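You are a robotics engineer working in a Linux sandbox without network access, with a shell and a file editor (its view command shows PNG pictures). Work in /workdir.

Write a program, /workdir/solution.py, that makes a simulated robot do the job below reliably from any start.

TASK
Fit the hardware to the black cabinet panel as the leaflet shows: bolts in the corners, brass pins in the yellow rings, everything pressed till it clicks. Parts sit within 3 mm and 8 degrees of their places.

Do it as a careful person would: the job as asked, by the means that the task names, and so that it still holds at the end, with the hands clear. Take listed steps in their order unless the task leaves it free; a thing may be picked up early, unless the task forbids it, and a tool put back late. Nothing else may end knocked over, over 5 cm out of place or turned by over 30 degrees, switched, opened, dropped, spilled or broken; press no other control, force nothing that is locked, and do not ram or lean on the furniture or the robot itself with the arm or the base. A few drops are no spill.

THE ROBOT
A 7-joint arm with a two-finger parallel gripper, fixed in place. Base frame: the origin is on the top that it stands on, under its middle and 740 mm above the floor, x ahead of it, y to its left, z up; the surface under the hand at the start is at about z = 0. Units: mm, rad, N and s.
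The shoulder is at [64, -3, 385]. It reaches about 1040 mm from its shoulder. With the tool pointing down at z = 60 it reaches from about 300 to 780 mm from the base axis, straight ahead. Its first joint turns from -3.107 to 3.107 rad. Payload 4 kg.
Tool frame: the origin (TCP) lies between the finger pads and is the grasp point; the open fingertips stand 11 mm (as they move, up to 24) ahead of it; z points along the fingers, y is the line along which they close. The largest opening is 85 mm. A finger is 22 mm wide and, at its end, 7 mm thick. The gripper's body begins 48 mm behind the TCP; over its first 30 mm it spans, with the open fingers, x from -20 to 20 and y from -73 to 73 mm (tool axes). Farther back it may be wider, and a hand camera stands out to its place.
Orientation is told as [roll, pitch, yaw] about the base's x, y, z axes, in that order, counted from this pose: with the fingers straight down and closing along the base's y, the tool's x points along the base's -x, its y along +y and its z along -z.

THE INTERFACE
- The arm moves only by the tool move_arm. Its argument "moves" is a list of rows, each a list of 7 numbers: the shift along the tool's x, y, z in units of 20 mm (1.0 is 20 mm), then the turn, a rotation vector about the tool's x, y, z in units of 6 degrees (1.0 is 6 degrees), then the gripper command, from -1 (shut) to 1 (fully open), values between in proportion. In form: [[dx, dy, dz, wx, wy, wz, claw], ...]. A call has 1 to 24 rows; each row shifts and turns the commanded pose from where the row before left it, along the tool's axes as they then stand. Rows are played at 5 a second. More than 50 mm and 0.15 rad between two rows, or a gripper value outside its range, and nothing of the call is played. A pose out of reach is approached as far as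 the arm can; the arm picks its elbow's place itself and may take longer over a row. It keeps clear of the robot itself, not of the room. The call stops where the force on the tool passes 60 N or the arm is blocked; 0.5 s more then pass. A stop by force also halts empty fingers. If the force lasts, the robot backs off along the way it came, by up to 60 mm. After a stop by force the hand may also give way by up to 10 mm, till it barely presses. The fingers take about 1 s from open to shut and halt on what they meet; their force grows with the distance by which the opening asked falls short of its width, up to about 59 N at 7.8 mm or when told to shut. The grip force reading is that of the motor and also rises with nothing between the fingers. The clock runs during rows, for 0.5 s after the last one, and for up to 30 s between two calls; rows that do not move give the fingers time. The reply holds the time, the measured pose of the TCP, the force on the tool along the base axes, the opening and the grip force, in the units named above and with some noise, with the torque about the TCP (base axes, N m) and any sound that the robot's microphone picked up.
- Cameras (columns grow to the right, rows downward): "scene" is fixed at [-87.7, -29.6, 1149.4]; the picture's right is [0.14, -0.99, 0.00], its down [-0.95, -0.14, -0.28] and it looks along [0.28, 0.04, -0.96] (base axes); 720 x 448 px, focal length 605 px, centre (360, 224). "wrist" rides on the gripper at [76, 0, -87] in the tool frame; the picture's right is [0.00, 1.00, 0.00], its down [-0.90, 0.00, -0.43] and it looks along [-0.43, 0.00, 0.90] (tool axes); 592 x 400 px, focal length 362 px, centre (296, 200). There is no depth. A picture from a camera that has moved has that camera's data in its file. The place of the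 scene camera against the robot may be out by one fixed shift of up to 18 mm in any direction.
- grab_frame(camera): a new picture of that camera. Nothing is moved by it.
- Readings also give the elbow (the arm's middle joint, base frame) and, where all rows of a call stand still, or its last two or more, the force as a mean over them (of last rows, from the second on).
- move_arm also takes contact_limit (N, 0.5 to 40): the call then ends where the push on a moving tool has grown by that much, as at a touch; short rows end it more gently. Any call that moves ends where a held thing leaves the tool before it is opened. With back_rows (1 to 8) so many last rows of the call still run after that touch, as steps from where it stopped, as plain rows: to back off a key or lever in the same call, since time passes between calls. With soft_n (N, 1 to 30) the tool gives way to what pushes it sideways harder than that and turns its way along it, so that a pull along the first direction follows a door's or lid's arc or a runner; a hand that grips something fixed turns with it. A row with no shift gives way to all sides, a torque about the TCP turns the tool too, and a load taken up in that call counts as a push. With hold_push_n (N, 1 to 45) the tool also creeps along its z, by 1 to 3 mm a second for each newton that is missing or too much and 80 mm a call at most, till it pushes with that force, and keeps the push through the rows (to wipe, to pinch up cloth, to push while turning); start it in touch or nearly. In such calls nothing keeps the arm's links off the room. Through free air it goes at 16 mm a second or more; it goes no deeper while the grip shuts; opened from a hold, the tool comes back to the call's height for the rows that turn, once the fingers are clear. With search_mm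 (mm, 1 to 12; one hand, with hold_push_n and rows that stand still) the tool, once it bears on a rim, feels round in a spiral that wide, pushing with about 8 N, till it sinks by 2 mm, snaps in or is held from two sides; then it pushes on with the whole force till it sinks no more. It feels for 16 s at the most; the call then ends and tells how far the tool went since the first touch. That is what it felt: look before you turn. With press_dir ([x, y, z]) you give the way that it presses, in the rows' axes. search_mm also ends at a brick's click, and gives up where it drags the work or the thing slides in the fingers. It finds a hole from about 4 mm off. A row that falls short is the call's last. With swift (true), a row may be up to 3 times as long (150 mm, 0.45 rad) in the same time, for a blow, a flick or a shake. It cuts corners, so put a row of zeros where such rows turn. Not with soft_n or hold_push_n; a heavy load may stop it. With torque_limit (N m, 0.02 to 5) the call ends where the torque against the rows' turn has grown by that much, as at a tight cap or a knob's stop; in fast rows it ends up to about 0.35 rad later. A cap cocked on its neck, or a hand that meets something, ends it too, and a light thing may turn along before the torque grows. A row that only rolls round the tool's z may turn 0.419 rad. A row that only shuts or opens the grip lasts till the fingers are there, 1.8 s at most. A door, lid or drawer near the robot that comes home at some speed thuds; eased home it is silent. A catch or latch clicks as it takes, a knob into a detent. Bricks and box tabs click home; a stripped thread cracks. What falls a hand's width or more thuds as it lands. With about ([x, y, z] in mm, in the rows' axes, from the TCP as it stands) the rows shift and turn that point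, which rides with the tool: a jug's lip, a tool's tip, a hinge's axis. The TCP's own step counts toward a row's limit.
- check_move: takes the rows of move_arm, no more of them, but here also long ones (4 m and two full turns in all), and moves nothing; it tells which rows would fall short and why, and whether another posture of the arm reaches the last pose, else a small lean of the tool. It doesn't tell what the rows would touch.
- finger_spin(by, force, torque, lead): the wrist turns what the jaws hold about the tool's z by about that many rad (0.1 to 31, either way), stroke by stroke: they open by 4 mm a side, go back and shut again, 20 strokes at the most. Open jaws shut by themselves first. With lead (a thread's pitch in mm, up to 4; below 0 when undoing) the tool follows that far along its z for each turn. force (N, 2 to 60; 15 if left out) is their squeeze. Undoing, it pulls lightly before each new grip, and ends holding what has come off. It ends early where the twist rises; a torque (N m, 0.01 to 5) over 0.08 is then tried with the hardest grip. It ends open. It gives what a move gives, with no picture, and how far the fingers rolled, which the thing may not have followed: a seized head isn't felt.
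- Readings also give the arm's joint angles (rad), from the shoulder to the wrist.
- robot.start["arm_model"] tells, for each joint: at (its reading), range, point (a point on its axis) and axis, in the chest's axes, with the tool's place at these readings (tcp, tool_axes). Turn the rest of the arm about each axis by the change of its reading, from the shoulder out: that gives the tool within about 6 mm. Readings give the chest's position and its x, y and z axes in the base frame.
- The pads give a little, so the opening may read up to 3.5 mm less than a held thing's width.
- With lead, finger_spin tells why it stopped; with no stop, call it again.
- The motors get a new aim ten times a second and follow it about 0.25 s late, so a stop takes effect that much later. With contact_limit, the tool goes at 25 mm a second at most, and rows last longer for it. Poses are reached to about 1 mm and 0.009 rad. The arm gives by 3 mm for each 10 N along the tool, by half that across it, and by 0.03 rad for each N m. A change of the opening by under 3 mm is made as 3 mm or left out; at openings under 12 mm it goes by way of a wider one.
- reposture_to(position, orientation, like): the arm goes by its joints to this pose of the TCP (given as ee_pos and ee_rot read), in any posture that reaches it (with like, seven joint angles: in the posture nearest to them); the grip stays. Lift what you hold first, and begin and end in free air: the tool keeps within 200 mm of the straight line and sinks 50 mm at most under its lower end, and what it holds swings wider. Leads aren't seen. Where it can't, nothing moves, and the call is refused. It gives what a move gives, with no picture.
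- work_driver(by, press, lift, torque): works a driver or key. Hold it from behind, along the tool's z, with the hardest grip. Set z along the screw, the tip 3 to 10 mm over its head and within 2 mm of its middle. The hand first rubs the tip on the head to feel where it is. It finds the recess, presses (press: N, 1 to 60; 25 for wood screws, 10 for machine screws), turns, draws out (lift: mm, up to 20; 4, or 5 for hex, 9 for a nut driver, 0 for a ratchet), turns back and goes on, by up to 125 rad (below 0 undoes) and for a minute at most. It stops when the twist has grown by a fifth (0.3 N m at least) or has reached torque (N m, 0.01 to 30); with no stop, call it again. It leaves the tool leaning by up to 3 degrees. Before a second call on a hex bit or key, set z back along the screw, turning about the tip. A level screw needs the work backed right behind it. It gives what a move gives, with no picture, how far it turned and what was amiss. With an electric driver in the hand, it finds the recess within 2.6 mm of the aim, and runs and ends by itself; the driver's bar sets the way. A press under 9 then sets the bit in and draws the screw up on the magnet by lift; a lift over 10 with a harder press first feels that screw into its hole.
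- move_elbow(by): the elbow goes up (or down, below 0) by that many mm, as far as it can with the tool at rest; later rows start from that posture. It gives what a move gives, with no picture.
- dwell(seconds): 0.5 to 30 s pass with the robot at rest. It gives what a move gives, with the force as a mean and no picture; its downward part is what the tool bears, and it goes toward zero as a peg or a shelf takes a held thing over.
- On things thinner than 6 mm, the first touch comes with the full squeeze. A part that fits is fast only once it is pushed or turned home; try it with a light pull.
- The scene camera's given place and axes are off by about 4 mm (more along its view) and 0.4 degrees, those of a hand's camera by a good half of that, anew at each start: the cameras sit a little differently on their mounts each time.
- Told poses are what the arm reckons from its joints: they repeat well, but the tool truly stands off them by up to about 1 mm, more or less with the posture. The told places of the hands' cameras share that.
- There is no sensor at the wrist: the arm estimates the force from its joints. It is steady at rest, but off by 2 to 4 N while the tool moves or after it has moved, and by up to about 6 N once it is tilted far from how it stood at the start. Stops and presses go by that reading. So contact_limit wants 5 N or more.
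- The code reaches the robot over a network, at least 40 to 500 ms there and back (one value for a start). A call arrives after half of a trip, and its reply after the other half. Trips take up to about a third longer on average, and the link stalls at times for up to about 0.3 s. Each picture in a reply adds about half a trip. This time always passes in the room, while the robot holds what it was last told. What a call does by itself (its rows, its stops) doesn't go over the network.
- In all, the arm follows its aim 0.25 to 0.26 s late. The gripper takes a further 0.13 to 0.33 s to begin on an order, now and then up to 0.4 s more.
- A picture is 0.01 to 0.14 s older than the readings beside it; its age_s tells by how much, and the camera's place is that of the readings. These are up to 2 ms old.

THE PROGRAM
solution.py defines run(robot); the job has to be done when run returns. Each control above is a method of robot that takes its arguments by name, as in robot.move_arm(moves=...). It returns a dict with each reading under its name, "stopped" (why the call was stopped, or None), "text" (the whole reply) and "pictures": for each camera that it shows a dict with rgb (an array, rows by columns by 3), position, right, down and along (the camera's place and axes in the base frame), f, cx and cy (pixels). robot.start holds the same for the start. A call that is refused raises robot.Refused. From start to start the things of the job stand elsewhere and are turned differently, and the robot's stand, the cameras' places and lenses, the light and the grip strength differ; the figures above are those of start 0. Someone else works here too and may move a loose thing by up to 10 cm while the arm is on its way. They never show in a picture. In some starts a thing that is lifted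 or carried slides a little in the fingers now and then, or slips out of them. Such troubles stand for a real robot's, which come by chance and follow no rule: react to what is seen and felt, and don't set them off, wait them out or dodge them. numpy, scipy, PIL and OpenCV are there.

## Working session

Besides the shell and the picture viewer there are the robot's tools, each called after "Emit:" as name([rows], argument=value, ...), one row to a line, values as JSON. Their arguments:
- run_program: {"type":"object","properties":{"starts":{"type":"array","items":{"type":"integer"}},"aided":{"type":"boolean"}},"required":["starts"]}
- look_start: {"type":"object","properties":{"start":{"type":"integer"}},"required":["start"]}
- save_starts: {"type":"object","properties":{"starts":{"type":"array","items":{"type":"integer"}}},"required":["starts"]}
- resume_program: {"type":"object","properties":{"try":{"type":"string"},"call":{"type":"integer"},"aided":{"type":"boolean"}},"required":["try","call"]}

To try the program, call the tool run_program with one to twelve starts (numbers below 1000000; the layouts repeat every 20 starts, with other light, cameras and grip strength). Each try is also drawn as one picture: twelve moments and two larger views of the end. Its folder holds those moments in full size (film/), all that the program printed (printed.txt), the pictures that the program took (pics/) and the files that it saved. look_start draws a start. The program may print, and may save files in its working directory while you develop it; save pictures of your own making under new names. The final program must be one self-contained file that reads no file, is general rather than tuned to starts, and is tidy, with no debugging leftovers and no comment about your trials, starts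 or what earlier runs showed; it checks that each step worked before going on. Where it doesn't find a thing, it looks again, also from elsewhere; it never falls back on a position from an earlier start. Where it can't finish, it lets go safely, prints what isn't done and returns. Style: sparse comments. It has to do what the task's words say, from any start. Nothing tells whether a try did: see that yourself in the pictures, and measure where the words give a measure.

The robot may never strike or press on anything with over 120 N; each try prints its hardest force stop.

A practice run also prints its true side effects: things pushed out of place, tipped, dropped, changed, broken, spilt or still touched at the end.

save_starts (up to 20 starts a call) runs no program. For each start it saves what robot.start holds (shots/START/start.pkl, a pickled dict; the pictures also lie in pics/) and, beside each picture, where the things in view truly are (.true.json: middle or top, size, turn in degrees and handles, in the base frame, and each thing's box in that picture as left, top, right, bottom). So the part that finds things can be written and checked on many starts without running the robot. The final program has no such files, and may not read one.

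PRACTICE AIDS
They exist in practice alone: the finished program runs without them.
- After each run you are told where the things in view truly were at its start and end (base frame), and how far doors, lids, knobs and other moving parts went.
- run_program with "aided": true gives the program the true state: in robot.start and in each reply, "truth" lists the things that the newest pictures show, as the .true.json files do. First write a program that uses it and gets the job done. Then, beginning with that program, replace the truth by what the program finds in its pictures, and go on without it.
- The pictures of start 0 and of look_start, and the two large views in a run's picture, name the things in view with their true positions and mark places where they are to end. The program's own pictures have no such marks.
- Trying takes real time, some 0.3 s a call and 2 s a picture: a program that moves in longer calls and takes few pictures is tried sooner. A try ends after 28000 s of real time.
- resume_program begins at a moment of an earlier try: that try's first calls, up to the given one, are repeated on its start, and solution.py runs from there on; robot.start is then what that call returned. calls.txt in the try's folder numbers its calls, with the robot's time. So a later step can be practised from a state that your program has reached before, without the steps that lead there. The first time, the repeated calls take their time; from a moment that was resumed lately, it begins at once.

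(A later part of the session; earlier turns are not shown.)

```bash
cd /workdir; cat src/h_arm.py src/i_find.py
```

```text
# ---------------------------------------------------------------- moving

def steps(A, B, step=45.0):
    d, a = apart(A, B)
    n = int(max(1, np.ceil(d / step), np.ceil(a / 0.14)))
    return [between(A, B, (i + 1) / n) for i in range(n)]


def hand_boxes(gap):
    return np.concatenate([finger_boxes(gap), body_boxes(gap)])


class Arm:
    """The robot's controls, with poses in the working frame."""

    def __init__(self, robot):
        self.robot = robot
        self.kin = Kinematics(robot.start)
        self.frame, self.mount = np.eye(4), np.eye(4)
        self.opening = 85.0
        self.clicks = self.thuds = 0
        self.read(robot.start)
        self.aim, self.unsure = self.T, False

    def adopt(self, frame, mount):
        change = inv(frame) @ self.frame
        self.T, self.aim = change @ self.T, change @ self.aim
        self.frame = self.kin.frame = frame
        self.mount = mount

    def read(self, reply):
        self.reply = reply
        R = Rotation.from_euler("xyz", reply["ee_rot"]).as_matrix() @ DOWN
        self.T = inv(self.frame) @ pose(reply["ee_pos"], R)
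        self.q = np.array(reply["joint angles"])
        self.gap = reply["finger_gap"]
        self.force = np.array(reply.get("mean force", reply["force"])) @ self.frame[:3, :3]
        heard = " ".join(line for line in reply.get("text", "").split("\n") if line.startswith("heard"))
        self.clicks += "snap" in heard or "click" in heard
        self.thuds += "thud" in heard
        return reply

    def play(self, poses, **options):
        """Runs through the poses; false if the arm stopped short."""
        rows, at = [], self.aim
        for T in poses:
            D = inv(at) @ T
            rows.append([float(v) for v in (*D[:3, 3] / 20, *turn_of(D[:3, :3]) / (6 * DEG), self.opening / 42.5 - 1)])
            at = T
        for i in range(0, len(rows), 24):
            reply = self.read(self.robot.move_arm(moves=rows[i:i + 24], **options))
            if reply["stopped"] or "out of reach" in reply["text"]:
                self.aim, self.unsure = self.T, True
                return False
        self.aim = at
        return True

    def line(self, T, step=45.0, **options):
        return self.play(steps(self.aim, T, step), **options)

    def grip(self, opening):
        self.opening = float(opening)
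        self.play([self.aim])

    def reset(self, T):
        """Goes to a pose close by with the elbow up, which also makes the aim known again."""
        B, q = self.frame @ T, self.kin.solve(T)
        angles = Rotation.from_matrix(B[:3, :3] @ DOWN).as_euler("xyz")
        try:
            reply = self.read(self.robot.reposture_to(position=B[:3, 3].tolist(), orientation=angles.tolist(),
                                                      like=(self.q if q is None else q).tolist()))
        except self.robot.Refused:
            return
        self.unsure = bool(reply["stopped"])
        self.aim = self.T if self.unsure else T

    def swing(self, A, B):
        """Poses from A to B on a straight line in joint space."""
        qa, qb = self.kin.solve(A), self.kin.solve(B)
        Da, Db = inv(self.kin.forward(qa)) @ A, inv(self.kin.forward(qb)) @ B
        n = int(np.abs(qb - qa).sum() / 0.05) + 2
        fine = [self.kin.forward(qa + (qb - qa) * t) @ between(Da, Db, t) for t in np.linspace(0, 1, n)]
        path = [A]
        for T, after in zip(fine[1:-1], fine[2:]):
            d, a = apart(path[-1], after)
            if d > 45 or a > 0.14:
                path += steps(path[-1], T)
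        return path[1:] + steps(path[-1], B)

    def route(self, goal, obstacles, load=()):
        boxes = np.concatenate([hand_boxes(max(self.gap, self.opening)), np.reshape(load, (-1, 4, 4))])
        base = inv(self.frame)[:3, 3]

        def room(T):
            return clearance(placed(T, boxes), obstacles)

        def raised(T, height):
            lift = EZ * max(0.0, height - corners_of(placed(T, boxes))[..., 2].min())
            options = [shifted(T, lift + unit((T[:3, 3] - base) * (1, 1, 0)) * out) for out in (0, 40, -40, 80, 120)]
            return min(options, key=lambda V: self.kin.strain(V) + np.linalg.norm(V[:2, 3] - T[:2, 3]) / 60)

        best, widest = None, -np.inf
        ends = min(room(self.aim), room(goal), 12.0)
        for height in (0, 90, 140, 200, 290, 380):
            A, B = raised(self.aim, height), raised(goal, height)
            if height == 0:
                A, B = self.aim, goal
            if self.kin.solve(A) is None or self.kin.solve(B) is None:
                continue
            up, across, down = steps(self.aim, A), self.swing(A, B), steps(B, goal)
            spare = min([room(T) - 20 for T in across] + [room(T) - ends + 1 for T in up + down])
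            if spare > widest:
                best, widest = (up if height else []) + across + (down if height else []), spare
            if spare >= 0:
                break
        if widest < -14:
            raise Trouble("there is no free way")
        return best

    def travel(self, goal, obstacles, load=()):
        for _ in range(2):
            arrived = self.play(self.route(goal, obstacles, load))
            d, a = apart(self.T, goal)
            if arrived and (self.unsure or abs(self.q[2]) > 0.35 or d > 2.5 or a > 0.02) and d < 40:
                self.reset(goal)
            if apart(self.T, goal)[0] < 4:
                return
            self.reset(shifted(self.T, EZ * 20))
        raise Trouble("the arm did not arrive")

    def look(self):
        picture = self.robot.grab_frame(camera="wrist")["pictures"]["wrist"]
        return View(picture, self.gap).settle(self.frame, self.mount)

    def viewpoint(self, target, distance, toward, obstacles, spread=(0, 12, 24), yaws=24):
        """An easy tool pose whose camera faces the target from about the direction toward, or None."""
        options = []
        across = unit(np.cross(toward, (0.6, 0.8, 0.01)))
        for off in spread:
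            for around in np.arange(8 if off else 1) * np.pi / 4:
                z = -turn(turn(toward * around) @ across * off * DEG) @ toward
                for yaw in (np.arange(yaws) * 2 * np.pi / yaws if np.isscalar(yaws) else yaws):
                    y = np.array([np.cos(yaw), np.sin(yaw), 0])
                    x = unit(np.cross(y, z))
                    T = pose(target - z * distance, np.column_stack([x, np.cross(z, x), z])) @ inv(CAMERA)
                    strain = self.kin.strain(T)
                    if np.isfinite(strain) and T[2, 2] < -0.2:
                        options.append((off / 10 + 2 * strain + 0.3 * np.abs(self.kin.solve(T) - self.q).max(), T))
        for _, T in sorted(options, key=lambda option: option[0]):
            if clearance(placed(T, hand_boxes(self.opening)), obstacles) > 20:
                return T
        return None


# ---------------------------------------------------------------- finding parts

def ramp(x, low, high):
    return np.clip((x - low) / (high - low), 0, 1)


def colour_cast(views):
    """The panel's tint against its green, which is taken for the tint of the light."""
    spots = np.array([(x, y, PANEL) for x in range(-150, 151, 20) for y in range(-60, 41, 20)])
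    seen = np.concatenate([sample(view.soft, view.project(spots))[view.sees(spots)] for view in views]) + 4
    return np.median(np.log(seen / seen[:, 1:2]), axis=0).astype(np.float32)


def colours(rgb, cast):
    """How pale, wooden, brassy and teal these pixels look."""
    r, g, b = np.moveaxis(rgb * np.exp(-cast * (1 - (rgb[..., 1:2] / 255) ** 2)), -1, 0)
    lit = ramp(g, 35, 65)
    pale = ramp(np.maximum(r, g) - b, 16 + 0.1 * g, 6 + 0.05 * g) * ramp(g - r, 12 + 0.2 * g, 6 + 0.12 * g) * lit
    wood = ramp(r - b, 12, 26) * ramp(r - g, 2, 10) * ramp(g, 50, 90) * ramp((g - b) / (g + 20), 0.5, 0.38)
    brass = ramp((g - b) / (g + 20), 0.22, 0.4) * ramp(r - g, -4, 6) * ramp(g, 25, 55)
    teal = ramp(g - r, 12, 30) * ramp(b - r, 5, 20) * ramp(g - b, -15, -3)
    return np.stack([pale, wood, brass, teal], -1).astype(np.float32)


def standing_out(view, size):
    """How much brighter in red each pixel is than what lies around it."""
    red = view.soft[..., 0]
    around = cv2.morphologyEx(red, cv2.MORPH_OPEN, cv2.getStructuringElement(cv2.MORPH_ELLIPSE, (size, size)))
    return ramp((red - around) / (red + 20), 0.02, 0.1)


class Relief:
    """Edges and colours of several views, laid on a stack of levels over a patch of the table."""

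    CELL, RISE, LEVELS, WAYS = 1.5, 4.0, 14, 6

    def __init__(self, views, cast, low, high):
        self.low = np.asarray(low, float) - 75
        self.size = w, h = tuple(int(n) for n in (np.asarray(high) + 75 - self.low) / self.CELL)
        self.maps = np.zeros((self.WAYS + 4, self.LEVELS, h, w), np.uint8)
        layers = [self.features(view, cast) for view in views]
        for level in range(self.LEVELS):
            total = np.zeros((h, w, 12), np.float32)
            for view, groups in zip(views, layers):
                K = np.array([[view.f, 0, view.centre[0]], [0, view.f, view.centre[1]], [0, 0, 1]])
                corner = np.append(self.low, (level + 0.5) * self.RISE)
                H = K @ view.C[:3, :3].T @ np.column_stack([EX * self.CELL, EY * self.CELL, corner - view.eye])
                for k, group in enumerate(groups):
                    total[..., 4 * k:4 * k + 4] += cv2.warpPerspective(
                        group, H, (w, h), flags=cv2.INTER_LINEAR | cv2.WARP_INVERSE_MAP)
            self.maps[:, level] = np.moveaxis(255 * total[..., :10] / (total[..., 10:11] + 1e-3), -1, 0)
        x, y = np.meshgrid(np.arange(w), np.arange(h))
        self.places = np.dstack([x, y]) * self.CELL + self.low
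        self.inside = ((self.places >= low) & (self.places <= np.asarray(high) - 2)).all(axis=2)
        self.ground = ground(self.places[::2, ::2]).repeat(2, axis=0).repeat(2, axis=1)[:h, :w]

    def features(self, view, cast):
        xx, xy, yy = cv2.split(view.tensor)
        middle = view.on_level(view.centre, BOARD)
        maps = []
        _, _, uv, normals, _ = FIXED.edges(np.eye(4), view)
        for angle in np.arange(self.WAYS) * np.pi / self.WAYS:
            tx, ty = unit(view.project(middle + (np.cos(angle), np.sin(angle), 0)) - view.centre).tolist()
            across = np.maximum(2 * (xx * ty ** 2 - 2 * xy * tx * ty + yy * tx ** 2) - xx - yy, 0)
            new = np.ones_like(xx)
            u, v = np.round(uv[np.abs(normals @ (tx, ty)) < 0.55]).astype(int).T
            new[v, u] = 0.35
            maps.append(across ** 2 / ((xx + yy + 1e-6) * (xx + yy + 0.8)) * cv2.erode(new, np.ones((4, 4))))
        tints = colours(view.soft, cast)
        tints[..., WOOD] *= standing_out(view, int(8 * view.f / np.linalg.norm(view.eye - middle)) * 2 + 1)
        u, v = np.meshgrid(np.arange(xx.shape[1]), np.arange(xx.shape[0]))
        ray = unit(view.on_level(np.dstack([u, v]), BOARD) - view.eye)
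        weight = (view.free * ray[..., 2] ** 8).astype(np.float32)
        stack = np.dstack(maps + [tints, np.ones_like(xx), np.ones_like(xx)]) * weight[..., None]
        return [np.ascontiguousarray(stack[..., k:k + 4]) for k in (0, 4, 8)]

    def index(self, channel, points):
        x, y = np.round(points[..., :2] / self.CELL).astype(int).T
        level = np.clip(points[..., 2] // self.RISE, 0, self.LEVELS - 1).astype(int).T
        return (((channel.T * self.LEVELS + level) * self.size[1] + y) * self.size[0] + x).T

    def search(self, kind, lie, most):
        """The likeliest poses of a part that lies in a given way, as pairs of score and pose."""
        T = kind.resting(lie, 0, 0, 0, 0)
        edges, angles, skin = top_view(kind.shape, T)
        period = np.pi if np.allclose(np.abs(lie[2]).max(), 1, atol=1e-3) and kind.twin and (
            kind.round or abs(lie[2, 2]) > 0.9) else 2 * np.pi
        yaws = np.linspace(0, period, int(period * kind.shape.radius / 3.5) + 6, endpoint=False)
        spins = np.array([turn(EZ * yaw) for yaw in yaws]).transpose(0, 2, 1)
        ways = np.round((angles + yaws[:, None]) * self.WAYS / np.pi).astype(int) % self.WAYS
        flat_maps, found = self.maps.ravel(), []
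        reach = np.ones((int(kind.shape.radius / self.CELL) + 1,) * 2, np.uint8)
        for level in (TABLE, BOARD, RACK, PANEL):
            near = cv2.dilate((self.ground == level).astype(np.uint8), reach if level < RACK else None) > 0
            tint = self.maps[self.WAYS + kind.colour, min(int((level + skin[:, 2].mean()) // self.RISE), self.LEVELS - 1)]
            seeds = near & self.inside & (self.ground < level + 16) & (cv2.blur(tint, (4, 4)) > 70)
            seeds[::2, ::2] = seeds[1::2, 1::2] = False
            seeds = np.flatnonzero(seeds)
            best = np.zeros(len(seeds))
            best_yaw = np.zeros(len(seeds))
            for yaw, at_edges, at_skin in zip(yaws, self.index(ways, edges @ spins + EZ * level), self.index(
                    np.array(self.WAYS + kind.colour), skin @ spins + EZ * level)):
                k = np.nonzero(flat_maps[seeds + at_edges[::4, None]].mean(axis=0) > 50)[0]
                score = (flat_maps[seeds[k] + at_edges[:, None]].mean(axis=0) / 255
                         * np.sqrt(flat_maps[seeds[k] + at_skin[:, None]].mean(axis=0) / 255))
                better = score > best[k]
                best[k[better]], best_yaw[k[better]] = score[better], yaw
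            places = self.places.reshape(-1, 2)[seeds]
            for _ in range(most if len(seeds) else 0):
                k = np.argmax(best)
                if best[k] < 0.2:
                    break
                found.append((best[k], kind.resting(lie, *places[k], level, best_yaw[k])))
                best[np.linalg.norm(places - places[k], axis=1) < 0.5 * kind.shape.radius] = 0
        return found


def spread_evenly(weights, count):
    return np.searchsorted(np.cumsum(weights), (np.arange(count) + 0.5) / count * np.sum(weights))


def seen_skin(shape, T, eye, count):
    """Points on the faces that show toward the eye."""
    ray = unit(carry(inv(T), eye) - shape.skin)
    weight = shape.skin_areas * np.maximum(np.sum(shape.skin_normals * ray, axis=1), 0)
    weight *= 0.2 + np.maximum(shape.skin_normals @ T[2, :3], 0) ** 2
    k = np.nonzero(weight > 1e-6)[0]
    k = k[~hidden(shape.skin[k], carry(inv(T), eye), shape.planes, shape.starts)]
    return carry(T, shape.skin[k[spread_evenly(weight[k], count)]])


def top_view(shape, T):
    """Edge points with their directions and face points of a shape as seen from above."""
    eye = np.array([0.0, 0.0, 2000.0])
    k, weight = shape.showing(carry(inv(T), eye))
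    runs = shape.runs[k] @ T[:3, :3].T
    pick = spread_evenly(weight * np.linalg.norm(runs[:, :2], axis=1), 48)
    return carry(T, shape.points[k[pick]]), heading(runs[pick].T), seen_skin(shape, T, eye, 16)


def colour_match(kind, T, views, cast):
    """How much of the part's face has its colour, and how much of what lies around it has not."""
    inside = []
    for view in views:
        uv = view.project(seen_skin(kind.shape, T, view.eye, 30))
        inside.append(colours(sample(view.soft, uv), cast)[view.shows(uv), kind.colour])
    inside = np.concatenate(inside)
    return float(inside.mean()) if len(inside) else 0.0


def lift_of(kind, T):
    """How far the part is from resting on the furniture: above it, or sunk into it if below 0."""
    points = carry(T, kind.shape.points[::3])
    near = FURNITURE[(np.abs(FURNITURE[:, :2, 3] - T[:2, 3]) < FURNITURE[:, 3, :2] + 100).all(axis=1)]
    out = np.abs(points[:, None] - near[:, :3, 3]) - near[:, 3, :3]
    return float(out.max(axis=2).min())


def nearest_rest(kind, T, within):
    """The pose of the part lying on level ground that is close to T, or None."""
    up, middle = T[2, :3], carry(T, kind.shape.middle)
    options = []
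    for lie in kind.lies:
        for flip in (1, -1) if kind.twin else (1,):
            rest = lie[2] * (flip, flip, 1)
            if kind.round:
                rest = np.append(unit(up[:2] + 1e-9) * np.hypot(*rest[:2]), rest[2])
            options.append(rest)
    rest = max(options, key=lambda rest: rest @ up)
    if rest @ up < np.cos(within):
        return None
    R = T[:3, :3] @ turn(np.cross(rest, up) / np.sinc(np.arccos(min(rest @ up, 1)) / np.pi))
    low = middle[2] + ((kind.shape.corners - kind.shape.middle) @ R[2]).min()
    level = min((TABLE, BOARD, RACK, PANEL), key=lambda z: abs(z - low))
    T = kind.resting(R, *middle[:2], level, 0)
    return T if abs(level - low) < 5 and abs(lift_of(kind, T)) < 1 else None


def examine(kind, guess, views, cast, screens=(), reach=3.0):
    """The part as the views show it near a guess, with a score from 0 to 1."""
    level = stiffness((4, 4, 0.15), (0.006, 0.006, 0.3))
    T, score = fit(kind.shape, guess, views, stiffness(4, 0.25), screens, reach)
    score *= 1 - 0.4 * ramp(abs(lift_of(kind, T)), 1.5, 6)
    for start in (T, guess) if kind.round else (T,):
        rest = nearest_rest(kind, start, 14 * DEG if kind.round else 6 * DEG)
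        if rest is not None:
            rest, resting = fit(kind.shape, rest, views, level, screens, reach if start is guess else 1.0)
            if resting > score * (0.85 if kind.round else 0.95) and abs(lift_of(kind, rest)) < 1.5:
                T, score = rest, resting
    return Part(kind, T, score * np.sqrt(colour_match(kind, T, views, cast)))


def best_views(views, point, count=3):
    around = point + CORNERS[::2] * 12
    seeing = [view for view in views if view.sees(around).mean() > 0.6]
    return sorted(seeing, key=lambda view: np.linalg.norm((view.eye - point) * (2, 2, 1)))[:count]
```

```bash
cd /workdir; cat src/j_bench.py dev/common.py dev/survey1.py dev/lib.py dev/data.py dev/t_search.py dev/pk.py mk.sh
```

```text
# ---------------------------------------------------------------- the workplace

LEAFLET_LEAN = 27 * DEG
SURVEY = [(450, 110), (300, 110), (100, 110), (-100, 110), (-300, 120), (-440, 120), (-440, -20), (-300, -20),
          (-440, -160), (-300, -160), (-100, -150), (100, -150), (300, -160), (450, -160), (450, -20), (300, -20)]


def find_leaflet(views):
    """The room that the standing leaflet takes, from its light border; all of the back if it is not seen."""
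    rim = [(s, 0, 0, 1) for s in range(-200, 201, 40)] + [
        (side * 210, t, -side, 0) for side in (1, -1) for t in range(10, 130, 20)]
    rim = np.array(rim, float)
    up = np.array([0, np.sin(LEAFLET_LEAN), np.cos(LEAFLET_LEAN)])
    pairs = np.array([np.outer(rim[:, 0] + d * rim[:, 2], EX) + np.outer(rim[:, 1] + d * rim[:, 3], up) for d in (4, -7)])
    feet = np.array([(x, y, 0) for x in range(-180, 181, 4) for y in range(148, 240, 3)], float)
    best = (0.35, None)
    for yaw in np.arange(-6, 7, 2) * DEG:
        points = feet[:, None, None] + pairs @ turn(EZ * yaw).T
        total, count = np.zeros((2, len(feet), len(rim)))
        for view in views:
            uv = view.project(points)
            light, shown = sample(view.soft[..., 2], uv), view.shows(uv).all(axis=1)
            total += shown * ramp((light[:, 0] + 10) / (light[:, 1] + 10), 1.2, 2)
            count += shown
        score = (total / (count + 0.3)).mean(axis=1)
        if score.max() > best[0]:
            best = score.max(), flat(*feet[np.argmax(score)], yaw)
    foot, half = (flat(0, 155, 0), 340) if best[1] is None else (best[1], 214)
    return placed(foot @ pose(R=turn(EX * -LEAFLET_LEAN)), block(-half, half, -4, 90, 0, 302))


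class Bench:
    """What is known about the things around the robot, and the looking that keeps it true."""

    def __init__(self, arm):
        self.arm = arm
        self.parts = []
        self.find_panel()

    def find_panel(self):
        arm = self.arm
        self.fixed = np.concatenate([ROBOT_STAND, [block(-2000, 2000, -2000, 2000, -50, 280)]])
        arm.line(shifted(arm.aim, EZ * max(0, 380 - arm.aim[2, 3])))
        for x, y in ((330, 0), (330, -170), (330, 170), (220, -300), (220, 300), (460, 0)):
            overview = self.look_at(np.array([x, y, PANEL]), 520, EZ)
            frame = overview and match_panel(overview)
            if frame is not None:
                break
        else:
            raise Trouble("the panel was not found")
        views = [overview]
        self.adopt(frame, np.eye(4), views)
        for x, yaw in ((-70, 90), (-60, 0), (0, 270), (60, 180), (70, 90)):
            views.append(self.look_at(np.array([x, 0, PANEL]), 280, EZ, yaws=(yaw + np.arange(-45, 46, 15)) * DEG))
        views = [view for view in views if view]
        self.adopt(*calibrate(views, frame), views)
        self.cast = colour_cast(views)
        self.first_views = views

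    def adopt(self, frame, mount, views):
        self.arm.adopt(frame, mount)
        self.leaflet = find_leaflet([view.settle(frame, mount) for view in views])
        self.fixed = np.concatenate([FURNITURE, WALL, self.leaflet, placed(inv(frame), ROBOT_STAND)])

    def obstacles(self, but=None):
        return np.concatenate([self.fixed] + [part.boxes for part in self.parts if part is not but])

    def look_at(self, target, distance, toward, **options):
        """A view of a point from about a given direction, or None if the arm can't get there."""
        obstacles = self.obstacles()
        T = self.arm.viewpoint(target, distance, toward, obstacles, **options)
        if T is None:
            return None
        try:
            self.arm.travel(T, obstacles)
        except Trouble:
            return None
        return self.arm.look()

    def survey(self, spots, height=260):
        views = [self.look_at(np.array([x, y, BOARD]), height, EZ, spread=(0, 12, 24, 34)) for x, y in spots]
        return [view for view in views if view]


import pickle,time
np.set_printoptions(suppress=True,precision=2,linewidth=160)
def extra(o):
    return [l for l in o['text'].split('\n') if l.split(':')[0] not in ('mean force','time','ee_pos','ee_rot','force','ft_torque','finger_gap','grip_force','joint angles','elbow','chest position','chest axes',"joints allow a turn about the tool's z of",'stops so far')]
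LOG=open('log.txt','w')
def log(*a): print(*a,file=LOG,flush=True)
def sh(a,tag):
    o=a.reply
    log(tag,o['time'],np.round(a.T[:3,3],1),'err',np.round(a.T[:3,3]-a.aim[:3,3],1),round(apart(a.T,a.aim)[1],3),'F',np.round(a.force,1),'gap',o['finger_gap'],o['grip_force'],o['stopped'] or '',extra(o) or '')
COUNT=[0]; TAG=['c']
def _look(a):
    o=a.robot.grab_frame(camera='wrist'); o.update(T=a.T,gap=a.gap,q=a.q,frame=a.frame,mount=a.mount)
    name=f'{TAG[0]}{COUNT[0]:03d}'; COUNT[0]+=1
    pickle.dump(o,open(f'{name}.pkl','wb'))
    v=View(o['pictures']['wrist'],a.gap).settle(a.frame,a.mount); v.name=name; v.truth=o.get('truth'); return v
Arm.look=_look
_read=Arm.read
def _r(a,reply):
    _read(a,reply)
    if 'text' in reply and COUNT[0] and extra(reply): log('   !',reply['time'],np.round(a.T[:3,3],1),np.round(a.force),extra(reply))
    return reply
Arm.read=_r
def run(robot):
    a=Arm(robot); b=Bench(a); TAG[0]='s'
    log('frame',a.frame[:3,3],heading(a.frame[:,0])/DEG,'mount',a.mount[:3,3],'leaflet',b.leaflet[0,:3,3],b.leaflet[0,3,:3])
    V=b.survey(SURVEY); log(len(V))
import glob,sys,os,pickle,time
sys.path.insert(0,'/workdir/dev')
from pk import *
for _f in sorted(glob.glob('/workdir/src/[a-z]_*.py')): exec(compile(open(_f).read(),_f,'exec'))
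np.set_printoptions(suppress=True,precision=2,linewidth=160)
def view_of(f):
    p=load(f); v=View(p,p['o'].get('gap',85));
    if "frame" in p["o"]: v.settle(p["o"]["frame"],p["o"]["mount"])
    v.o=p['o']; v.name=os.path.basename(f)[:-4]; return v
def show(img,out='/tmp/a.png',sc=1):
    img=np.clip(img,0,255).astype(np.uint8)
    if sc!=1: img=cv2.resize(img,None,fx=sc,fy=sc,interpolation=cv2.INTER_CUBIC)
    Image.fromarray(img).save(out)
def overlay(v,items,centre,half=60,sc=3,boxes=(),dots=True):
    c=np.round(v.project(centre)).astype(int); M=np.array([[sc,0,-(c[0]-half)*sc+(sc-1)/2],[0,sc,-(c[1]-half)*sc+(sc-1)/2]],float)
    im=cv2.warpAffine(v.rgb,M,(int(2*half*sc),int(2*half*sc)),flags=cv2.INTER_CUBIC)
    im=bright(np.clip(im,0,255)).copy(); cols=[(255,0,0),(0,0,255),(255,0,255),(0,200,0)]
    for k,(shape,T) in enumerate(items):
        _,p,uv,n,w=shape.edges(T,v,box_planes(boxes) if len(boxes) else None)
        for q in uv@M[:,:2].T+M[:,2]: cv2.circle(im,tuple(np.round(q*8).astype(int).tolist()),6,cols[k%4],-1,cv2.LINE_AA,3)
    return im
from lib import *
NAMES={'wooden dowel':'dowel','connecting bolt':'bolt','brass shelf pin':'pin','back panel clip':'clip','cross plate':'plate','door hinge':'hinge','hinge cover':'cover','wall hanger':'hanger','hanger cover':'hanger cover'}
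def survey(d):
    V=[view_of(f) for f in sorted(glob.glob(d+'/s[0-9]*.pkl'))]
    if 'frame' in V[0].o: P=V[0].o['frame']
    else:
        P,M,_=pickle.load(open('/tmp/cal.pkl','rb'))[d]; V=[v.settle(P,M) for v in V]
    T=[]
    for v in V:
        for o in v.o.get('truth',[]):
            if o['name'] in NAMES:
                p=carry(inv(P),o['centre'])
                if not any(np.linalg.norm(p-t[1])<1.5 for t in T): T.append((NAMES[o['name']],p,o['yaw']-heading(P[:,0])/DEG,o['tilt']))
    return V,T,P
from data import *
for d in sys.argv[1:]:
    V,T,P=survey('/workdir/runs/'+d); t=time.time(); cast=colour_cast(V)
    R=Relief(V,cast,(-560,-280),(540,230)); t1=time.time(); print(d,'relief %.1f'%(t1-t))
    for kind in KINDS:
        t1=time.time(); F=sorted([(s,n,M) for n,lie in enumerate(kind.lies) for s,M in R.search(kind,lie,20)],key=lambda f:-f[0])
        mid=lambda M:carry(M,kind.shape.middle)
        F=[f for f in F if not(mid(f[2])[1]>160 and abs(mid(f[2])[0])<230)][:30]
        tr=[x for x in T if x[0].replace('hinge ','')==kind.name.replace('hinge ','')]
        hit=lambda M,r=7:[i for i,x in enumerate(tr) if np.linalg.norm((mid(M)-x[1])[:2])<r]
        near=lambda M:any(np.linalg.norm((mid(M)-x[1])[:2])<{'hinge':55,'hanger':50}.get(x[0],22) for x in T)
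        if all(any(np.linalg.norm(mid(h)-x[1])<3 for h in kind.homes) for x in tr): continue
        G=[]
        for s,n,M in F:
            vs=best_views(V,mid(M))
            if vs: p=examine(kind,M,vs,cast); G.append((p.score,s,p.T))
        G.sort(key=lambda g:-g[0]); out=[]
        for i,x in enumerate(tr):
            if any(np.linalg.norm(mid(h)-x[1])<3 for h in kind.homes): continue
            r=[(k,f) for k,f in enumerate(G) if i in hit(f[2])]
            out.append('%.2f(%.2f)#%d e%.1f t%.0f/%d,'%(*r[0][1][:2],sum(not near(f[2]) for f in G[:r[0][0]]),np.linalg.norm(mid(r[0][1][2])-x[1]),np.arccos(r[0][1][2][2,2])/DEG,x[3]) if r else 'MISS%s'%x[1].round())
        false=[(round(f[0],2),mid(f[2]).round().astype(int).tolist()) for f in G if not near(f[2])][:1]
        print('  ',kind.name,'%.1fs'%(time.time()-t1),*out,'| false',*[(float(a),b) for a,b in false])
import pickle,numpy as np,cv2,sys,glob,os
from PIL import Image
def load(f):
    o=pickle.load(open(f,'rb')); p=list(o['pictures'].values())[0]; p['o']=o; return p
def bright(rgb,g=0.75):
    a=rgb.astype(np.float32); hi=np.percentile(a,99.7); return (np.clip(a/hi,0,1)**g*255).astype(np.uint8)
def sheet(imgs,cols,out,names=None):
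    h=max(i.shape[0] for i in imgs); w=max(i.shape[1] for i in imgs)
    W=np.zeros((h*((len(imgs)+cols-1)//cols),w*cols,3),np.uint8)
    for k,i in enumerate(imgs):
        if i.ndim==2: i=np.dstack([i]*3)
        i=np.ascontiguousarray(i)
        if names: cv2.putText(i,str(names[k]),(3,14),0,0.5,(255,0,255),1)
        W[(k//cols)*h:(k//cols)*h+i.shape[0],(k%cols)*w:(k%cols)*w+i.shape[1]]=i
    Image.fromarray(W).save(out)
if __name__=='__main__':
    d,cols,sc,half=sys.argv[1],int(sys.argv[2]),float(sys.argv[3]),int(sys.argv[4])
    I=[];N=[]
    for pat in sys.argv[5:]:
        for f in sorted(glob.glob(f'{d}/{pat}.pkl')):
            r=load(f)['rgb']
            if half: r=r[max(0,200-half):200+half,max(0,296-half):296+half]
            I.append(cv2.resize(bright(r),None,fx=sc,fy=sc,interpolation=cv2.INTER_CUBIC)); N.append(os.path.basename(f)[:-4])
    sheet(I,cols,'/tmp/a.png',N)
#!/bin/sh
cd /workdir && cat src/[a-z]_*.py "$@" > solution.py
```

Emit:
run_program(starts=[200,201,202,203,204,205,206,207,208,209], aided=true)

```text
start 200: the program ran to its end; ended at 65 s after 48 calls; force stops 0; side effects: none; picture: runs/018_start200/film.png
truly, at the start (base frame, mm): wooden dowel middle [307.0, 508.0, 19.0], turned 25.0 degrees; wooden dowel middle [356.0, 405.0, 19.0], turned -33.0 degrees; wooden dowel middle [338.0, 363.0, 19.0], turned -30.0 degrees; connecting bolt middle [245.0, 465.0, 39.0], turned -90.0 degrees; connecting bolt middle [245.0, 420.0, 39.0], turned -90.0 degrees; connecting bolt middle [245.0, 375.0, 39.0], turned -90.0 degrees; connecting bolt middle [245.0, 330.0, 39.0], turned -90.0 degrees; brass shelf pin middle [348.0, 473.0, 20.0], turned -19.0 degrees; brass shelf pin middle [397.0, 406.0, 20.0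], turned 53.0 degrees; back panel clip middle [310.0, 385.0, 31.0], turned -90.0 degrees; back panel clip middle [345.0, 314.0, 22.0], turned -105.0 degrees; cross plate middle [185.0, -210.0, 27.0], turned -90.0 degrees; cross plate middle [169.0, -269.0, 25.0], turned -174.0 degrees; door hinge middle [272.0, -240.0, 26.0], turned 32.0 degrees; door hinge middle [290.0, -406.0, 11.0], turned 63.0 degrees; hinge cover middle [423.0, -210.0, 32.0], turned -90.0 degrees
truly, at the end (base frame, mm): wooden dowel middle [307.0, 508.0, 19.0], turned 25.0 degrees; wooden dowel middle [356.0, 405.0, 19.0], turned -33.0 degrees; wooden dowel middle [338.0, 363.0, 19.0], turned -30.0 degrees; connecting bolt middle [245.0, 465.0, 39.0], turned -90.0 degrees; connecting bolt middle [245.0, 420.0, 39.0], turned -90.0 degrees; connecting bolt middle [245.0, 375.0, 39.0], turned -90.0 degrees; connecting bolt middle [245.0, 330.0, 39.0], turned -90.0 degrees; brass shelf pin middle [348.0, 473.0, 20.0], turned -19.0 degrees; brass shelf pin middle [397.0, 406.0, 20.0], turned 53.0 degrees; back panel clip middle [310.0, 385.0, 31.0], turned -90.0 degrees; back panel clip middle [345.0, 314.0, 22.0], turned -105.0 degrees; cross plate middle [185.0, -210.0, 27.0], turned -90.0 degrees; cross plate middle [169.0, -269.0, 25.0], turned -174.0 degrees; door hinge middle [272.0, -240.0, 26.0], turned 32.0 degrees; door hinge middle [290.0, -406.0, 11.0], turned 63.0 degrees; hinge cover middle [423.0, -210.0, 32.0], turned -90.0 degrees

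start 201: the program ran to its end; ended at 79 s after 49 calls; force stops 0; side effects: none; picture: runs/018_start201/film.png
truly, at the start (base frame, mm): wooden dowel middle [641.0, 137.0, 19.0], turned 5.0 degrees; wooden dowel middle [505.0, 266.0, 19.0], turned -49.0 degrees; connecting bolt middle [537.0, 191.0, 39.0], turned -135.0 degrees; connecting bolt middle [506.0, 159.0, 39.0], turned -135.0 degrees; connecting bolt middle [474.0, 127.0, 39.0], turned -135.0 degrees; connecting bolt middle [442.0, 95.0, 39.0], turned -135.0 degrees; brass shelf pin middle [578.0, 202.0, 20.0], turned 125.0 degrees; brass shelf pin middle [633.0, -64.0, 5.0], turned -94.0 degrees; back panel clip middle [505.0, 15.0, 22.0], turned 120.0 degrees; back panel clip middle [486.0, 48.0, 31.0], turned -135.0 degrees; cross plate middle [-72.0, -264.0, 17.0], turned 169.0 degrees; door hinge middle [-132.0, -358.0, 11.0], turned 25.0 degrees; door hinge middle [-15.0, -453.0, 19.0], turned -69.0 degrees; hinge cover middle [186.0, -412.0, 32.0], turned -135.0 degrees; wall hanger middle [655.0, 35.0, 29.0], turned 126.0 degrees; hanger cover middle [569.0, -4.0, 25.0], turned -135.0 degrees
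truly, at the end (base frame, mm): wooden dowel middle [641.0, 137.0, 19.0], turned 5.0 degrees; wooden dowel middle [505.0, 266.0, 19.0], turned -49.0 degrees; connecting bolt middle [537.0, 191.0, 39.0], turned -135.0 degrees; connecting bolt middle [506.0, 159.0, 39.0], turned -135.0 degrees; connecting bolt middle [474.0, 127.0, 39.0], turned -135.0 degrees; connecting bolt middle [442.0, 95.0, 39.0], turned -135.0 degrees; brass shelf pin middle [578.0, 202.0, 20.0], turned 125.0 degrees; brass shelf pin middle [633.0, -64.0, 5.0], turned -94.0 degrees; back panel clip middle [505.0, 15.0, 22.0], turned 120.0 degrees; back panel clip middle [486.0, 48.0, 31.0], turned -135.0 degrees; cross plate middle [18.0, -244.0, 27.0], turned -135.0 degrees; cross plate middle [-72.0, -264.0, 17.0], turned 169.0 degrees; door hinge middle [-132.0, -358.0, 11.0], turned 25.0 degrees; door hinge middle [-15.0, -453.0, 19.0], turned -69.0 degrees; hinge cover middle [186.0, -412.0, 32.0], turned -135.0 degrees; hinge cover middle [115.0, -483.0, 32.0], turned -135.0 degrees

start 202: the program ran to its end; ended at 62 s after 47 calls; force stops 0; side effects: none; picture: runs/018_start202/film.png
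truly, at the start (base frame, mm): wooden dowel middle [322.0, 447.0, 19.0], turned 50.0 degrees; wooden dowel middle [181.0, 125.0, 19.0], turned -41.0 degrees; brass shelf pin middle [487.0, 315.0, 5.0], turned -65.0 degrees; back panel clip middle [310.0, 335.0, 31.0], turned -90.0 degrees; back panel clip middle [360.0, 252.0, 22.0], turned -23.0 degrees; cross plate middle [143.0, -442.0, 10.0], turned -51.0 degrees; cross plate middle [133.0, -355.0, 17.0], turned -161.0 degrees; door hinge middle [323.0, -298.0, 26.0], turned -64.0 degrees; hinge cover middle [423.0, -260.0, 32.0], turned -90.0 degrees; hinge cover middle [423.0, -360.0, 32.0], turned -90.0 degrees; wall hanger middle [460.0, 435.0, 29.0], turned 11.0 degrees; hanger cover middle [405.0, 300.0, 25.0], turned -90.0 degrees; hardware leaflet middle [606.0, 104.0, 133.0], turned -88.0 degrees; cabinet panel middle [330.0, 20.0, 24.0], turned -90.0 degrees; hardware kit board middle [305.0, 20.0, 15.0], turned -90.0 degrees
truly, at the end (base frame, mm): wooden dowel middle [322.0, 447.0, 19.0], turned 50.0 degrees; wooden dowel middle [181.0, 125.0, 19.0], turned -41.0 degrees; back panel clip middle [310.0, 335.0, 31.0], turned -90.0 degrees; back panel clip middle [360.0, 252.0, 22.0], turned -23.0 degrees; cross plate middle [143.0, -442.0, 10.0], turned -51.0 degrees; cross plate middle [133.0, -355.0, 17.0], turned -161.0 degrees; door hinge middle [323.0, -298.0, 26.0], turned -64.0 degrees; door hinge middle [289.0, -427.0, 21.0], turned -152.0 degrees; hinge cover middle [423.0, -260.0, 32.0], turned -90.0 degrees; hinge cover middle [423.0, -360.0, 32.0], turned -90.0 degrees; wall hanger middle [460.0, 435.0, 29.0], turned 11.0 degrees; hanger cover middle [405.0, 300.0, 25.0], turned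 -90.0 degrees; cabinet panel middle [330.0, 20.0, 24.0], turned -90.0 degrees; hardware kit board middle [305.0, 20.0, 15.0], turned -90.0 degrees

start 203: the program ran to its end; ended at 78 s after 49 calls; force stops 0; side effects: none; picture: runs/018_start203/film.png
truly, at the start (base frame, mm): wooden dowel middle [237.0, 298.0, 19.0], turned -57.0 degrees; wooden dowel middle [213.0, 295.0, 19.0], turned 13.0 degrees; wooden dowel middle [383.0, 100.0, 19.0], turned 44.0 degrees; brass shelf pin middle [463.0, 120.0, 20.0], turned -72.0 degrees; back panel clip middle [310.0, 185.0, 31.0], turned -90.0 degrees; back panel clip middle [339.0, 101.0, 22.0], turned 28.0 degrees; cross plate middle [185.0, -410.0, 27.0], turned -90.0 degrees; cross plate middle [93.0, -541.0, 10.0], turned 52.0 degrees; door hinge middle [301.0, -410.0, 28.0], turned -90.0 degrees; door hinge middle [271.0, -546.0, 26.0], turned 47.0 degrees; hinge cover middle [423.0, -410.0, 32.0], turned -90.0 degrees; hinge cover middle [423.0, -510.0, 32.0], turned -90.0 degrees; wall hanger middle [448.0, 264.0, 29.0], turned 141.0 degrees; hanger cover middle [405.0, 150.0, 25.0], turned -90.0 degrees
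truly, at the end (base frame, mm): wooden dowel middle [237.0, 298.0, 19.0], turned -57.0 degrees; wooden dowel middle [213.0, 295.0, 19.0], turned 13.0 degrees; wooden dowel middle [383.0, 100.0, 19.0], turned 44.0 degrees; back panel clip middle [310.0, 185.0, 31.0], turned -90.0 degrees; back panel clip middle [339.0, 101.0, 22.0], turned 28.0 degrees; cross plate middle [185.0, -410.0, 27.0], turned -90.0 degrees; cross plate middle [93.0, -541.0, 10.0], turned 52.0 degrees; door hinge middle [301.0, -410.0, 28.0], turned -90.0 degrees; door hinge middle [271.0, -546.0, 26.0], turned 47.0 degrees; hinge cover middle [423.0, -410.0, 32.0], turned -90.0 degrees; hinge cover middle [423.0, -510.0, 32.0], turned -90.0 degrees; wall hanger middle [448.0, 264.0, 29.0], turned 141.0 degrees; hanger cover middle [405.0, 150.0, 25.0], turned -90.0 degrees; cabinet panel middle [330.0, -130.0, 24.0], turned -90.0 degrees; hardware kit board middle [305.0, -130.0, 15.0], turned -90.0 degrees; hardware leaflet middle [590.0, -183.0, 133.0], turned -90.0 degrees

start 204: the program ran to its end; ended at 65 s after 47 calls; force stops 0; side effects: none; picture: runs/018_start204/film.png
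truly, at the start (base frame, mm): wooden dowel middle [359.0, 392.0, 19.0], turned 34.0 degrees; wooden dowel middle [464.0, 339.0, 19.0], turned -59.0 degrees; wooden dowel middle [352.0, 337.0, 19.0], turned -106.0 degrees; wooden dowel middle [325.0, 299.0, 19.0], turned -51.0 degrees; brass shelf pin middle [239.0, 506.0, 20.0], turned 163.0 degrees; brass shelf pin middle [192.0, 528.0, 5.0], turned 161.0 degrees; back panel clip middle [310.0, 385.0, 31.0], turned -90.0 degrees; back panel clip middle [369.0, 309.0, 22.0], turned -4.0 degrees; cross plate middle [294.0, -406.0, 10.0], turned -169.0 degrees; door hinge middle [301.0, -210.0, 28.0], turned -90.0 degrees; door hinge middle [301.0, -310.0, 28.0], turned -90.0 degrees; hinge cover middle [423.0, -210.0, 32.0], turned -90.0 degrees; hinge cover middle [423.0, -310.0, 32.0], turned -90.0 degrees; wall hanger middle [395.0, 474.0, 30.0], turned 151.0 degrees; hanger cover middle [405.0, 350.0, 25.0], turned -90.0 degrees; cabinet panel middle [330.0, 70.0, 24.0], turned -90.0 degrees
truly, at the end (base frame, mm): wooden dowel middle [359.0, 392.0, 19.0], turned 34.0 degrees; wooden dowel middle [464.0, 339.0, 19.0], turned -59.0 degrees; wooden dowel middle [352.0, 337.0, 19.0], turned -106.0 degrees; wooden dowel middle [325.0, 299.0, 19.0], turned -51.0 degrees; brass shelf pin middle [239.0, 506.0, 20.0], turned 163.0 degrees; brass shelf pin middle [192.0, 528.0, 5.0], turned 161.0 degrees; back panel clip middle [310.0, 385.0, 31.0], turned -90.0 degrees; back panel clip middle [369.0, 309.0, 22.0], turned -4.0 degrees; cross plate middle [294.0, -406.0, 10.0], turned -169.0 degrees; door hinge middle [301.0, -210.0, 28.0], turned -90.0 degrees; door hinge middle [301.0, -310.0, 28.0], turned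 -90.0 degrees; hinge cover middle [423.0, -210.0, 32.0], turned -90.0 degrees; hinge cover middle [423.0, -310.0, 32.0], turned -90.0 degrees; wall hanger middle [395.0, 474.0, 30.0], turned 151.0 degrees; hanger cover middle [405.0, 350.0, 25.0], turned -90.0 degrees; cabinet panel middle [330.0, 70.0, 24.0], turned -90.0 degrees

start 205: the program ran to its end; ended at 62 s after 48 calls; force stops 0; side effects: none; picture: runs/018_start205/film.png
truly, at the start (base frame, mm): wooden dowel middle [313.0, 505.0, 19.0], turned -15.0 degrees; wooden dowel middle [438.0, 443.0, 19.0], turned -11.0 degrees; wooden dowel middle [185.0, 375.0, 30.0], turned -90.0 degrees; wooden dowel middle [312.0, 294.0, 19.0], turned -57.0 degrees; connecting bolt middle [245.0, 465.0, 39.0], turned -90.0 degrees; connecting bolt middle [245.0, 420.0, 39.0], turned -90.0 degrees; connecting bolt middle [245.0, 375.0, 39.0], turned -90.0 degrees; connecting bolt middle [245.0, 330.0, 39.0], turned -90.0 degrees; brass shelf pin middle [383.0, 418.0, 20.0], turned 69.0 degrees; brass shelf pin middle [459.0, 349.0, 20.0], turned -101.0 degrees; back panel clip middle [310.0, 385.0, 31.0], turned -90.0 degrees; back panel clip middle [349.0, 373.0, 22.0], turned -101.0 degrees; cross plate middle [185.0, -210.0, 27.0], turned -90.0 degrees; cross plate middle [145.0, -323.0, 25.0], turned 83.0 degrees; door hinge middle [263.0, -207.0, 26.0], turned -173.0 degrees; door hinge middle [276.0, -371.0, 20.0], turned 21.0 degrees
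truly, at the end (base frame, mm): wooden dowel middle [313.0, 505.0, 19.0], turned -15.0 degrees; wooden dowel middle [438.0, 443.0, 19.0], turned -11.0 degrees; wooden dowel middle [312.0, 294.0, 19.0], turned -57.0 degrees; connecting bolt middle [245.0, 465.0, 39.0], turned -90.0 degrees; connecting bolt middle [245.0, 420.0, 39.0], turned -90.0 degrees; connecting bolt middle [245.0, 375.0, 39.0], turned -90.0 degrees; connecting bolt middle [245.0, 330.0, 39.0], turned -90.0 degrees; brass shelf pin middle [383.0, 418.0, 20.0], turned 69.0 degrees; brass shelf pin middle [459.0, 349.0, 20.0], turned -101.0 degrees; back panel clip middle [310.0, 385.0, 31.0], turned -90.0 degrees; back panel clip middle [349.0, 373.0, 22.0], turned -101.0 degrees; cross plate middle [185.0, -210.0, 27.0], turned -90.0 degrees; cross plate middle [145.0, -323.0, 25.0], turned 83.0 degrees; door hinge middle [263.0, -207.0, 26.0], turned -173.0 degrees; door hinge middle [276.0, -371.0, 20.0], turned 21.0 degrees; hinge cover middle [423.0, -210.0, 32.0], turned -90.0 degrees

start 206: the program ran to its end; ended at 78 s after 50 calls; force stops 0; side effects: none; picture: runs/018_start206/film.png
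truly, at the start (base frame, mm): wooden dowel middle [659.0, 128.0, 19.0], turned -86.0 degrees; wooden dowel middle [645.0, 107.0, 19.0], turned -6.0 degrees; wooden dowel middle [549.0, 46.0, 19.0], turned -147.0 degrees; connecting bolt middle [537.0, 191.0, 39.0], turned -135.0 degrees; connecting bolt middle [474.0, 127.0, 39.0], turned -135.0 degrees; brass shelf pin middle [635.0, 147.0, 20.0], turned -63.0 degrees; brass shelf pin middle [614.0, 119.0, 20.0], turned -72.0 degrees; back panel clip middle [527.0, 88.0, 31.0], turned -135.0 degrees; back panel clip middle [486.0, 48.0, 31.0], turned -135.0 degrees; cross plate middle [18.0, -244.0, 27.0], turned -135.0 degrees; door hinge middle [100.0, -326.0, 28.0], turned -135.0 degrees; door hinge middle [-17.0, -364.0, 26.0], turned -93.0 degrees; hinge cover middle [186.0, -412.0, 32.0], turned -135.0 degrees; hinge cover middle [115.0, -483.0, 32.0], turned -135.0 degrees; wall hanger middle [704.0, 93.0, 29.0], turned -55.0 degrees; hanger cover middle [569.0, -4.0, 25.0], turned -135.0 degrees
truly, at the end (base frame, mm): wooden dowel middle [659.0, 128.0, 19.0], turned -86.0 degrees; wooden dowel middle [645.0, 107.0, 19.0], turned -6.0 degrees; wooden dowel middle [549.0, 46.0, 19.0], turned -147.0 degrees; connecting bolt middle [537.0, 191.0, 39.0], turned -135.0 degrees; connecting bolt middle [474.0, 127.0, 39.0], turned -135.0 degrees; brass shelf pin middle [635.0, 147.0, 20.0], turned -63.0 degrees; brass shelf pin middle [614.0, 119.0, 20.0], turned -72.0 degrees; back panel clip middle [527.0, 88.0, 31.0], turned -135.0 degrees; back panel clip middle [486.0, 48.0, 31.0], turned -135.0 degrees; cross plate middle [18.0, -244.0, 27.0], turned -135.0 degrees; door hinge middle [100.0, -326.0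, 28.0], turned -135.0 degrees; door hinge middle [-17.0, -364.0, 26.0], turned -93.0 degrees; hinge cover middle [186.0, -412.0, 32.0], turned -135.0 degrees; hinge cover middle [115.0, -483.0, 32.0], turned -135.0 degrees; wall hanger middle [704.0, 93.0, 29.0], turned -55.0 degrees; hanger cover middle [569.0, -4.0, 25.0], turned -135.0 degrees

start 207: the program ran to its end; ended at 80 s after 51 calls; force stops 0; side effects: none; picture: runs/018_start207/film.png
truly, at the start (base frame, mm): wooden dowel middle [354.0, 444.0, 19.0], turned -68.0 degrees; wooden dowel middle [447.0, 482.0, 19.0], turned 33.0 degrees; wooden dowel middle [180.0, 153.0, 19.0], turned 77.0 degrees; wooden dowel middle [348.0, 419.0, 19.0], turned -45.0 degrees; back panel clip middle [310.0, 435.0, 31.0], turned -90.0 degrees; back panel clip middle [341.0, 369.0, 22.0], turned 107.0 degrees; cross plate middle [269.0, -229.0, 25.0], turned -18.0 degrees; door hinge middle [301.0, -160.0, 28.0], turned -90.0 degrees; hinge cover middle [423.0, -160.0, 32.0], turned -90.0 degrees; hinge cover middle [423.0, -260.0, 32.0], turned -90.0 degrees; wall hanger middle [468.0, 416.0, 29.0], turned -179.0 degrees; hanger cover middle [405.0, 400.0, 25.0], turned -90.0 degrees; hardware leaflet middle [608.0, 110.0, 133.0], turned -89.0 degrees; cabinet panel middle [330.0, 120.0, 24.0], turned -90.0 degrees; hardware kit board middle [305.0, 120.0, 15.0], turned -90.0 degrees
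truly, at the end (base frame, mm): wooden dowel middle [354.0, 444.0, 19.0], turned -68.0 degrees; wooden dowel middle [447.0, 482.0, 19.0], turned 33.0 degrees; wooden dowel middle [180.0, 153.0, 19.0], turned 77.0 degrees; wooden dowel middle [348.0, 419.0, 19.0], turned -45.0 degrees; back panel clip middle [310.0, 435.0, 31.0], turned -90.0 degrees; back panel clip middle [341.0, 369.0, 22.0], turned 107.0 degrees; cross plate middle [269.0, -229.0, 25.0], turned -18.0 degrees; door hinge middle [301.0, -160.0, 28.0], turned -90.0 degrees; door hinge middle [250.0, -336.0, 21.0], turned -172.0 degrees; hinge cover middle [423.0, -160.0, 32.0], turned -90.0 degrees; hinge cover middle [423.0, -260.0, 32.0], turned -90.0 degrees; wall hanger middle [468.0, 416.0, 29.0], turned -179.0 degrees; hanger cover middle [405.0, 400.0, 25.0], turned -90.0 degrees; cabinet panel middle [330.0, 120.0, 24.0], turned -90.0 degrees; hardware kit board middle [305.0, 120.0, 15.0], turned -90.0 degrees; hardware leaflet middle [608.0, 110.0, 133.0], turned -89.0 degrees

start 208: the program ran to its end; ended at 64 s after 49 calls; force stops 0; side effects: none; picture: runs/018_start208/film.png
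truly, at the start (base frame, mm): wooden dowel middle [458.0, 195.0, 19.0], turned 65.0 degrees; brass shelf pin middle [373.0, 251.0, 26.0], turned 97.0 degrees; back panel clip middle [342.0, 188.0, 22.0], turned -102.0 degrees; back panel clip middle [344.0, 120.0, 22.0], turned -45.0 degrees; cross plate middle [185.0, -410.0, 27.0], turned -90.0 degrees; cross plate middle [305.0, -585.0, 21.0], turned 47.0 degrees; door hinge middle [282.0, -439.0, 26.0], turned 44.0 degrees; door hinge middle [169.0, -597.0, 11.0], turned 64.0 degrees; hinge cover middle [423.0, -410.0, 32.0], turned -90.0 degrees; hinge cover middle [423.0, -510.0, 32.0], turned -90.0 degrees; wall hanger middle [460.0, 270.0, 32.0], turned 67.0 degrees; hanger cover middle [405.0, 150.0, 25.0], turned -90.0 degrees
truly, at the end (base frame, mm): back panel clip middle [342.0, 188.0, 22.0], turned -102.0 degrees; back panel clip middle [344.0, 120.0, 22.0], turned -45.0 degrees; cross plate middle [185.0, -410.0, 27.0], turned -90.0 degrees; cross plate middle [305.0, -585.0, 21.0], turned 47.0 degrees; door hinge middle [282.0, -439.0, 26.0], turned 44.0 degrees; door hinge middle [169.0, -597.0, 11.0], turned 64.0 degrees; hinge cover middle [423.0, -410.0, 32.0], turned -90.0 degrees; hinge cover middle [423.0, -510.0, 32.0], turned -90.0 degrees; wall hanger middle [460.0, 270.0, 32.0], turned 67.0 degrees; hanger cover middle [405.0, 150.0, 25.0], turned -90.0 degrees; cabinet panel middle [330.0, -130.0, 24.0], turned -90.0 degrees; hardware kit board middle [305.0, -130.0, 15.0], turned -90.0 degrees; hardware leaflet middle [598.0, -117.0, 133.0], turned -93.0 degrees

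start 209: the program ran to its end; ended at 85 s after 49 calls; force stops 0; side effects: none; picture: runs/018_start209/film.png
truly, at the start (base frame, mm): wooden dowel middle [187.0, 618.0, 4.0], turned 89.0 degrees; wooden dowel middle [132.0, 578.0, 4.0], turned 167.0 degrees; wooden dowel middle [364.0, 401.0, 19.0], turned -53.0 degrees; wooden dowel middle [430.0, 387.0, 19.0], turned -91.0 degrees; connecting bolt middle [245.0, 565.0, 39.0], turned -90.0 degrees; connecting bolt middle [245.0, 520.0, 39.0], turned -90.0 degrees; connecting bolt middle [245.0, 475.0, 39.0], turned -90.0 degrees; connecting bolt middle [245.0, 430.0, 39.0], turned -90.0 degrees; brass shelf pin middle [397.0, 515.0, 20.0], turned 73.0 degrees; brass shelf pin middle [366.0, 597.0, 20.0], turned 73.0 degrees; back panel clip middle [350.0, 483.0, 22.0], turned 83.0 degrees; back panel clip middle [310.0, 428.0, 31.0], turned -90.0 degrees; cross plate middle [180.0, -286.0, 10.0], turned 5.0 degrees; cross plate middle [132.0, -206.0, 17.0], turned -167.0 degrees; door hinge middle [301.0, -110.0, 28.0], turned -90.0 degrees; door hinge middle [273.0, -186.0, 26.0], turned 94.0 degrees
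truly, at the end (base frame, mm): wooden dowel middle [187.0, 618.0, 4.0], turned 89.0 degrees; wooden dowel middle [132.0, 578.0, 4.0], turned 167.0 degrees; wooden dowel middle [364.0, 401.0, 19.0], turned -53.0 degrees; wooden dowel middle [430.0, 387.0, 19.0], turned -91.0 degrees; brass shelf pin middle [397.0, 515.0, 20.0], turned 73.0 degrees; brass shelf pin middle [366.0, 597.0, 20.0], turned 73.0 degrees; back panel clip middle [350.0, 483.0, 22.0], turned 83.0 degrees; back panel clip middle [310.0, 428.0, 31.0], turned -90.0 degrees; cross plate middle [180.0, -286.0, 10.0], turned 5.0 degrees; cross plate middle [132.0, -206.0, 17.0], turned -167.0 degrees; door hinge middle [301.0, -110.0, 28.0], turned -90.0 degrees; door hinge middle [273.0, -186.0, 26.0], turned 94.0 degrees; hinge cover middle [423.0, -110.0, 32.0], turned -90.0 degrees; hinge cover middle [423.0, -210.0, 32.0], turned -90.0 degrees; wall hanger middle [488.0, 604.0, 18.0], turned -37.0 degrees; hanger cover middle [405.0, 450.0, 25.0], turned -90.0 degrees
```

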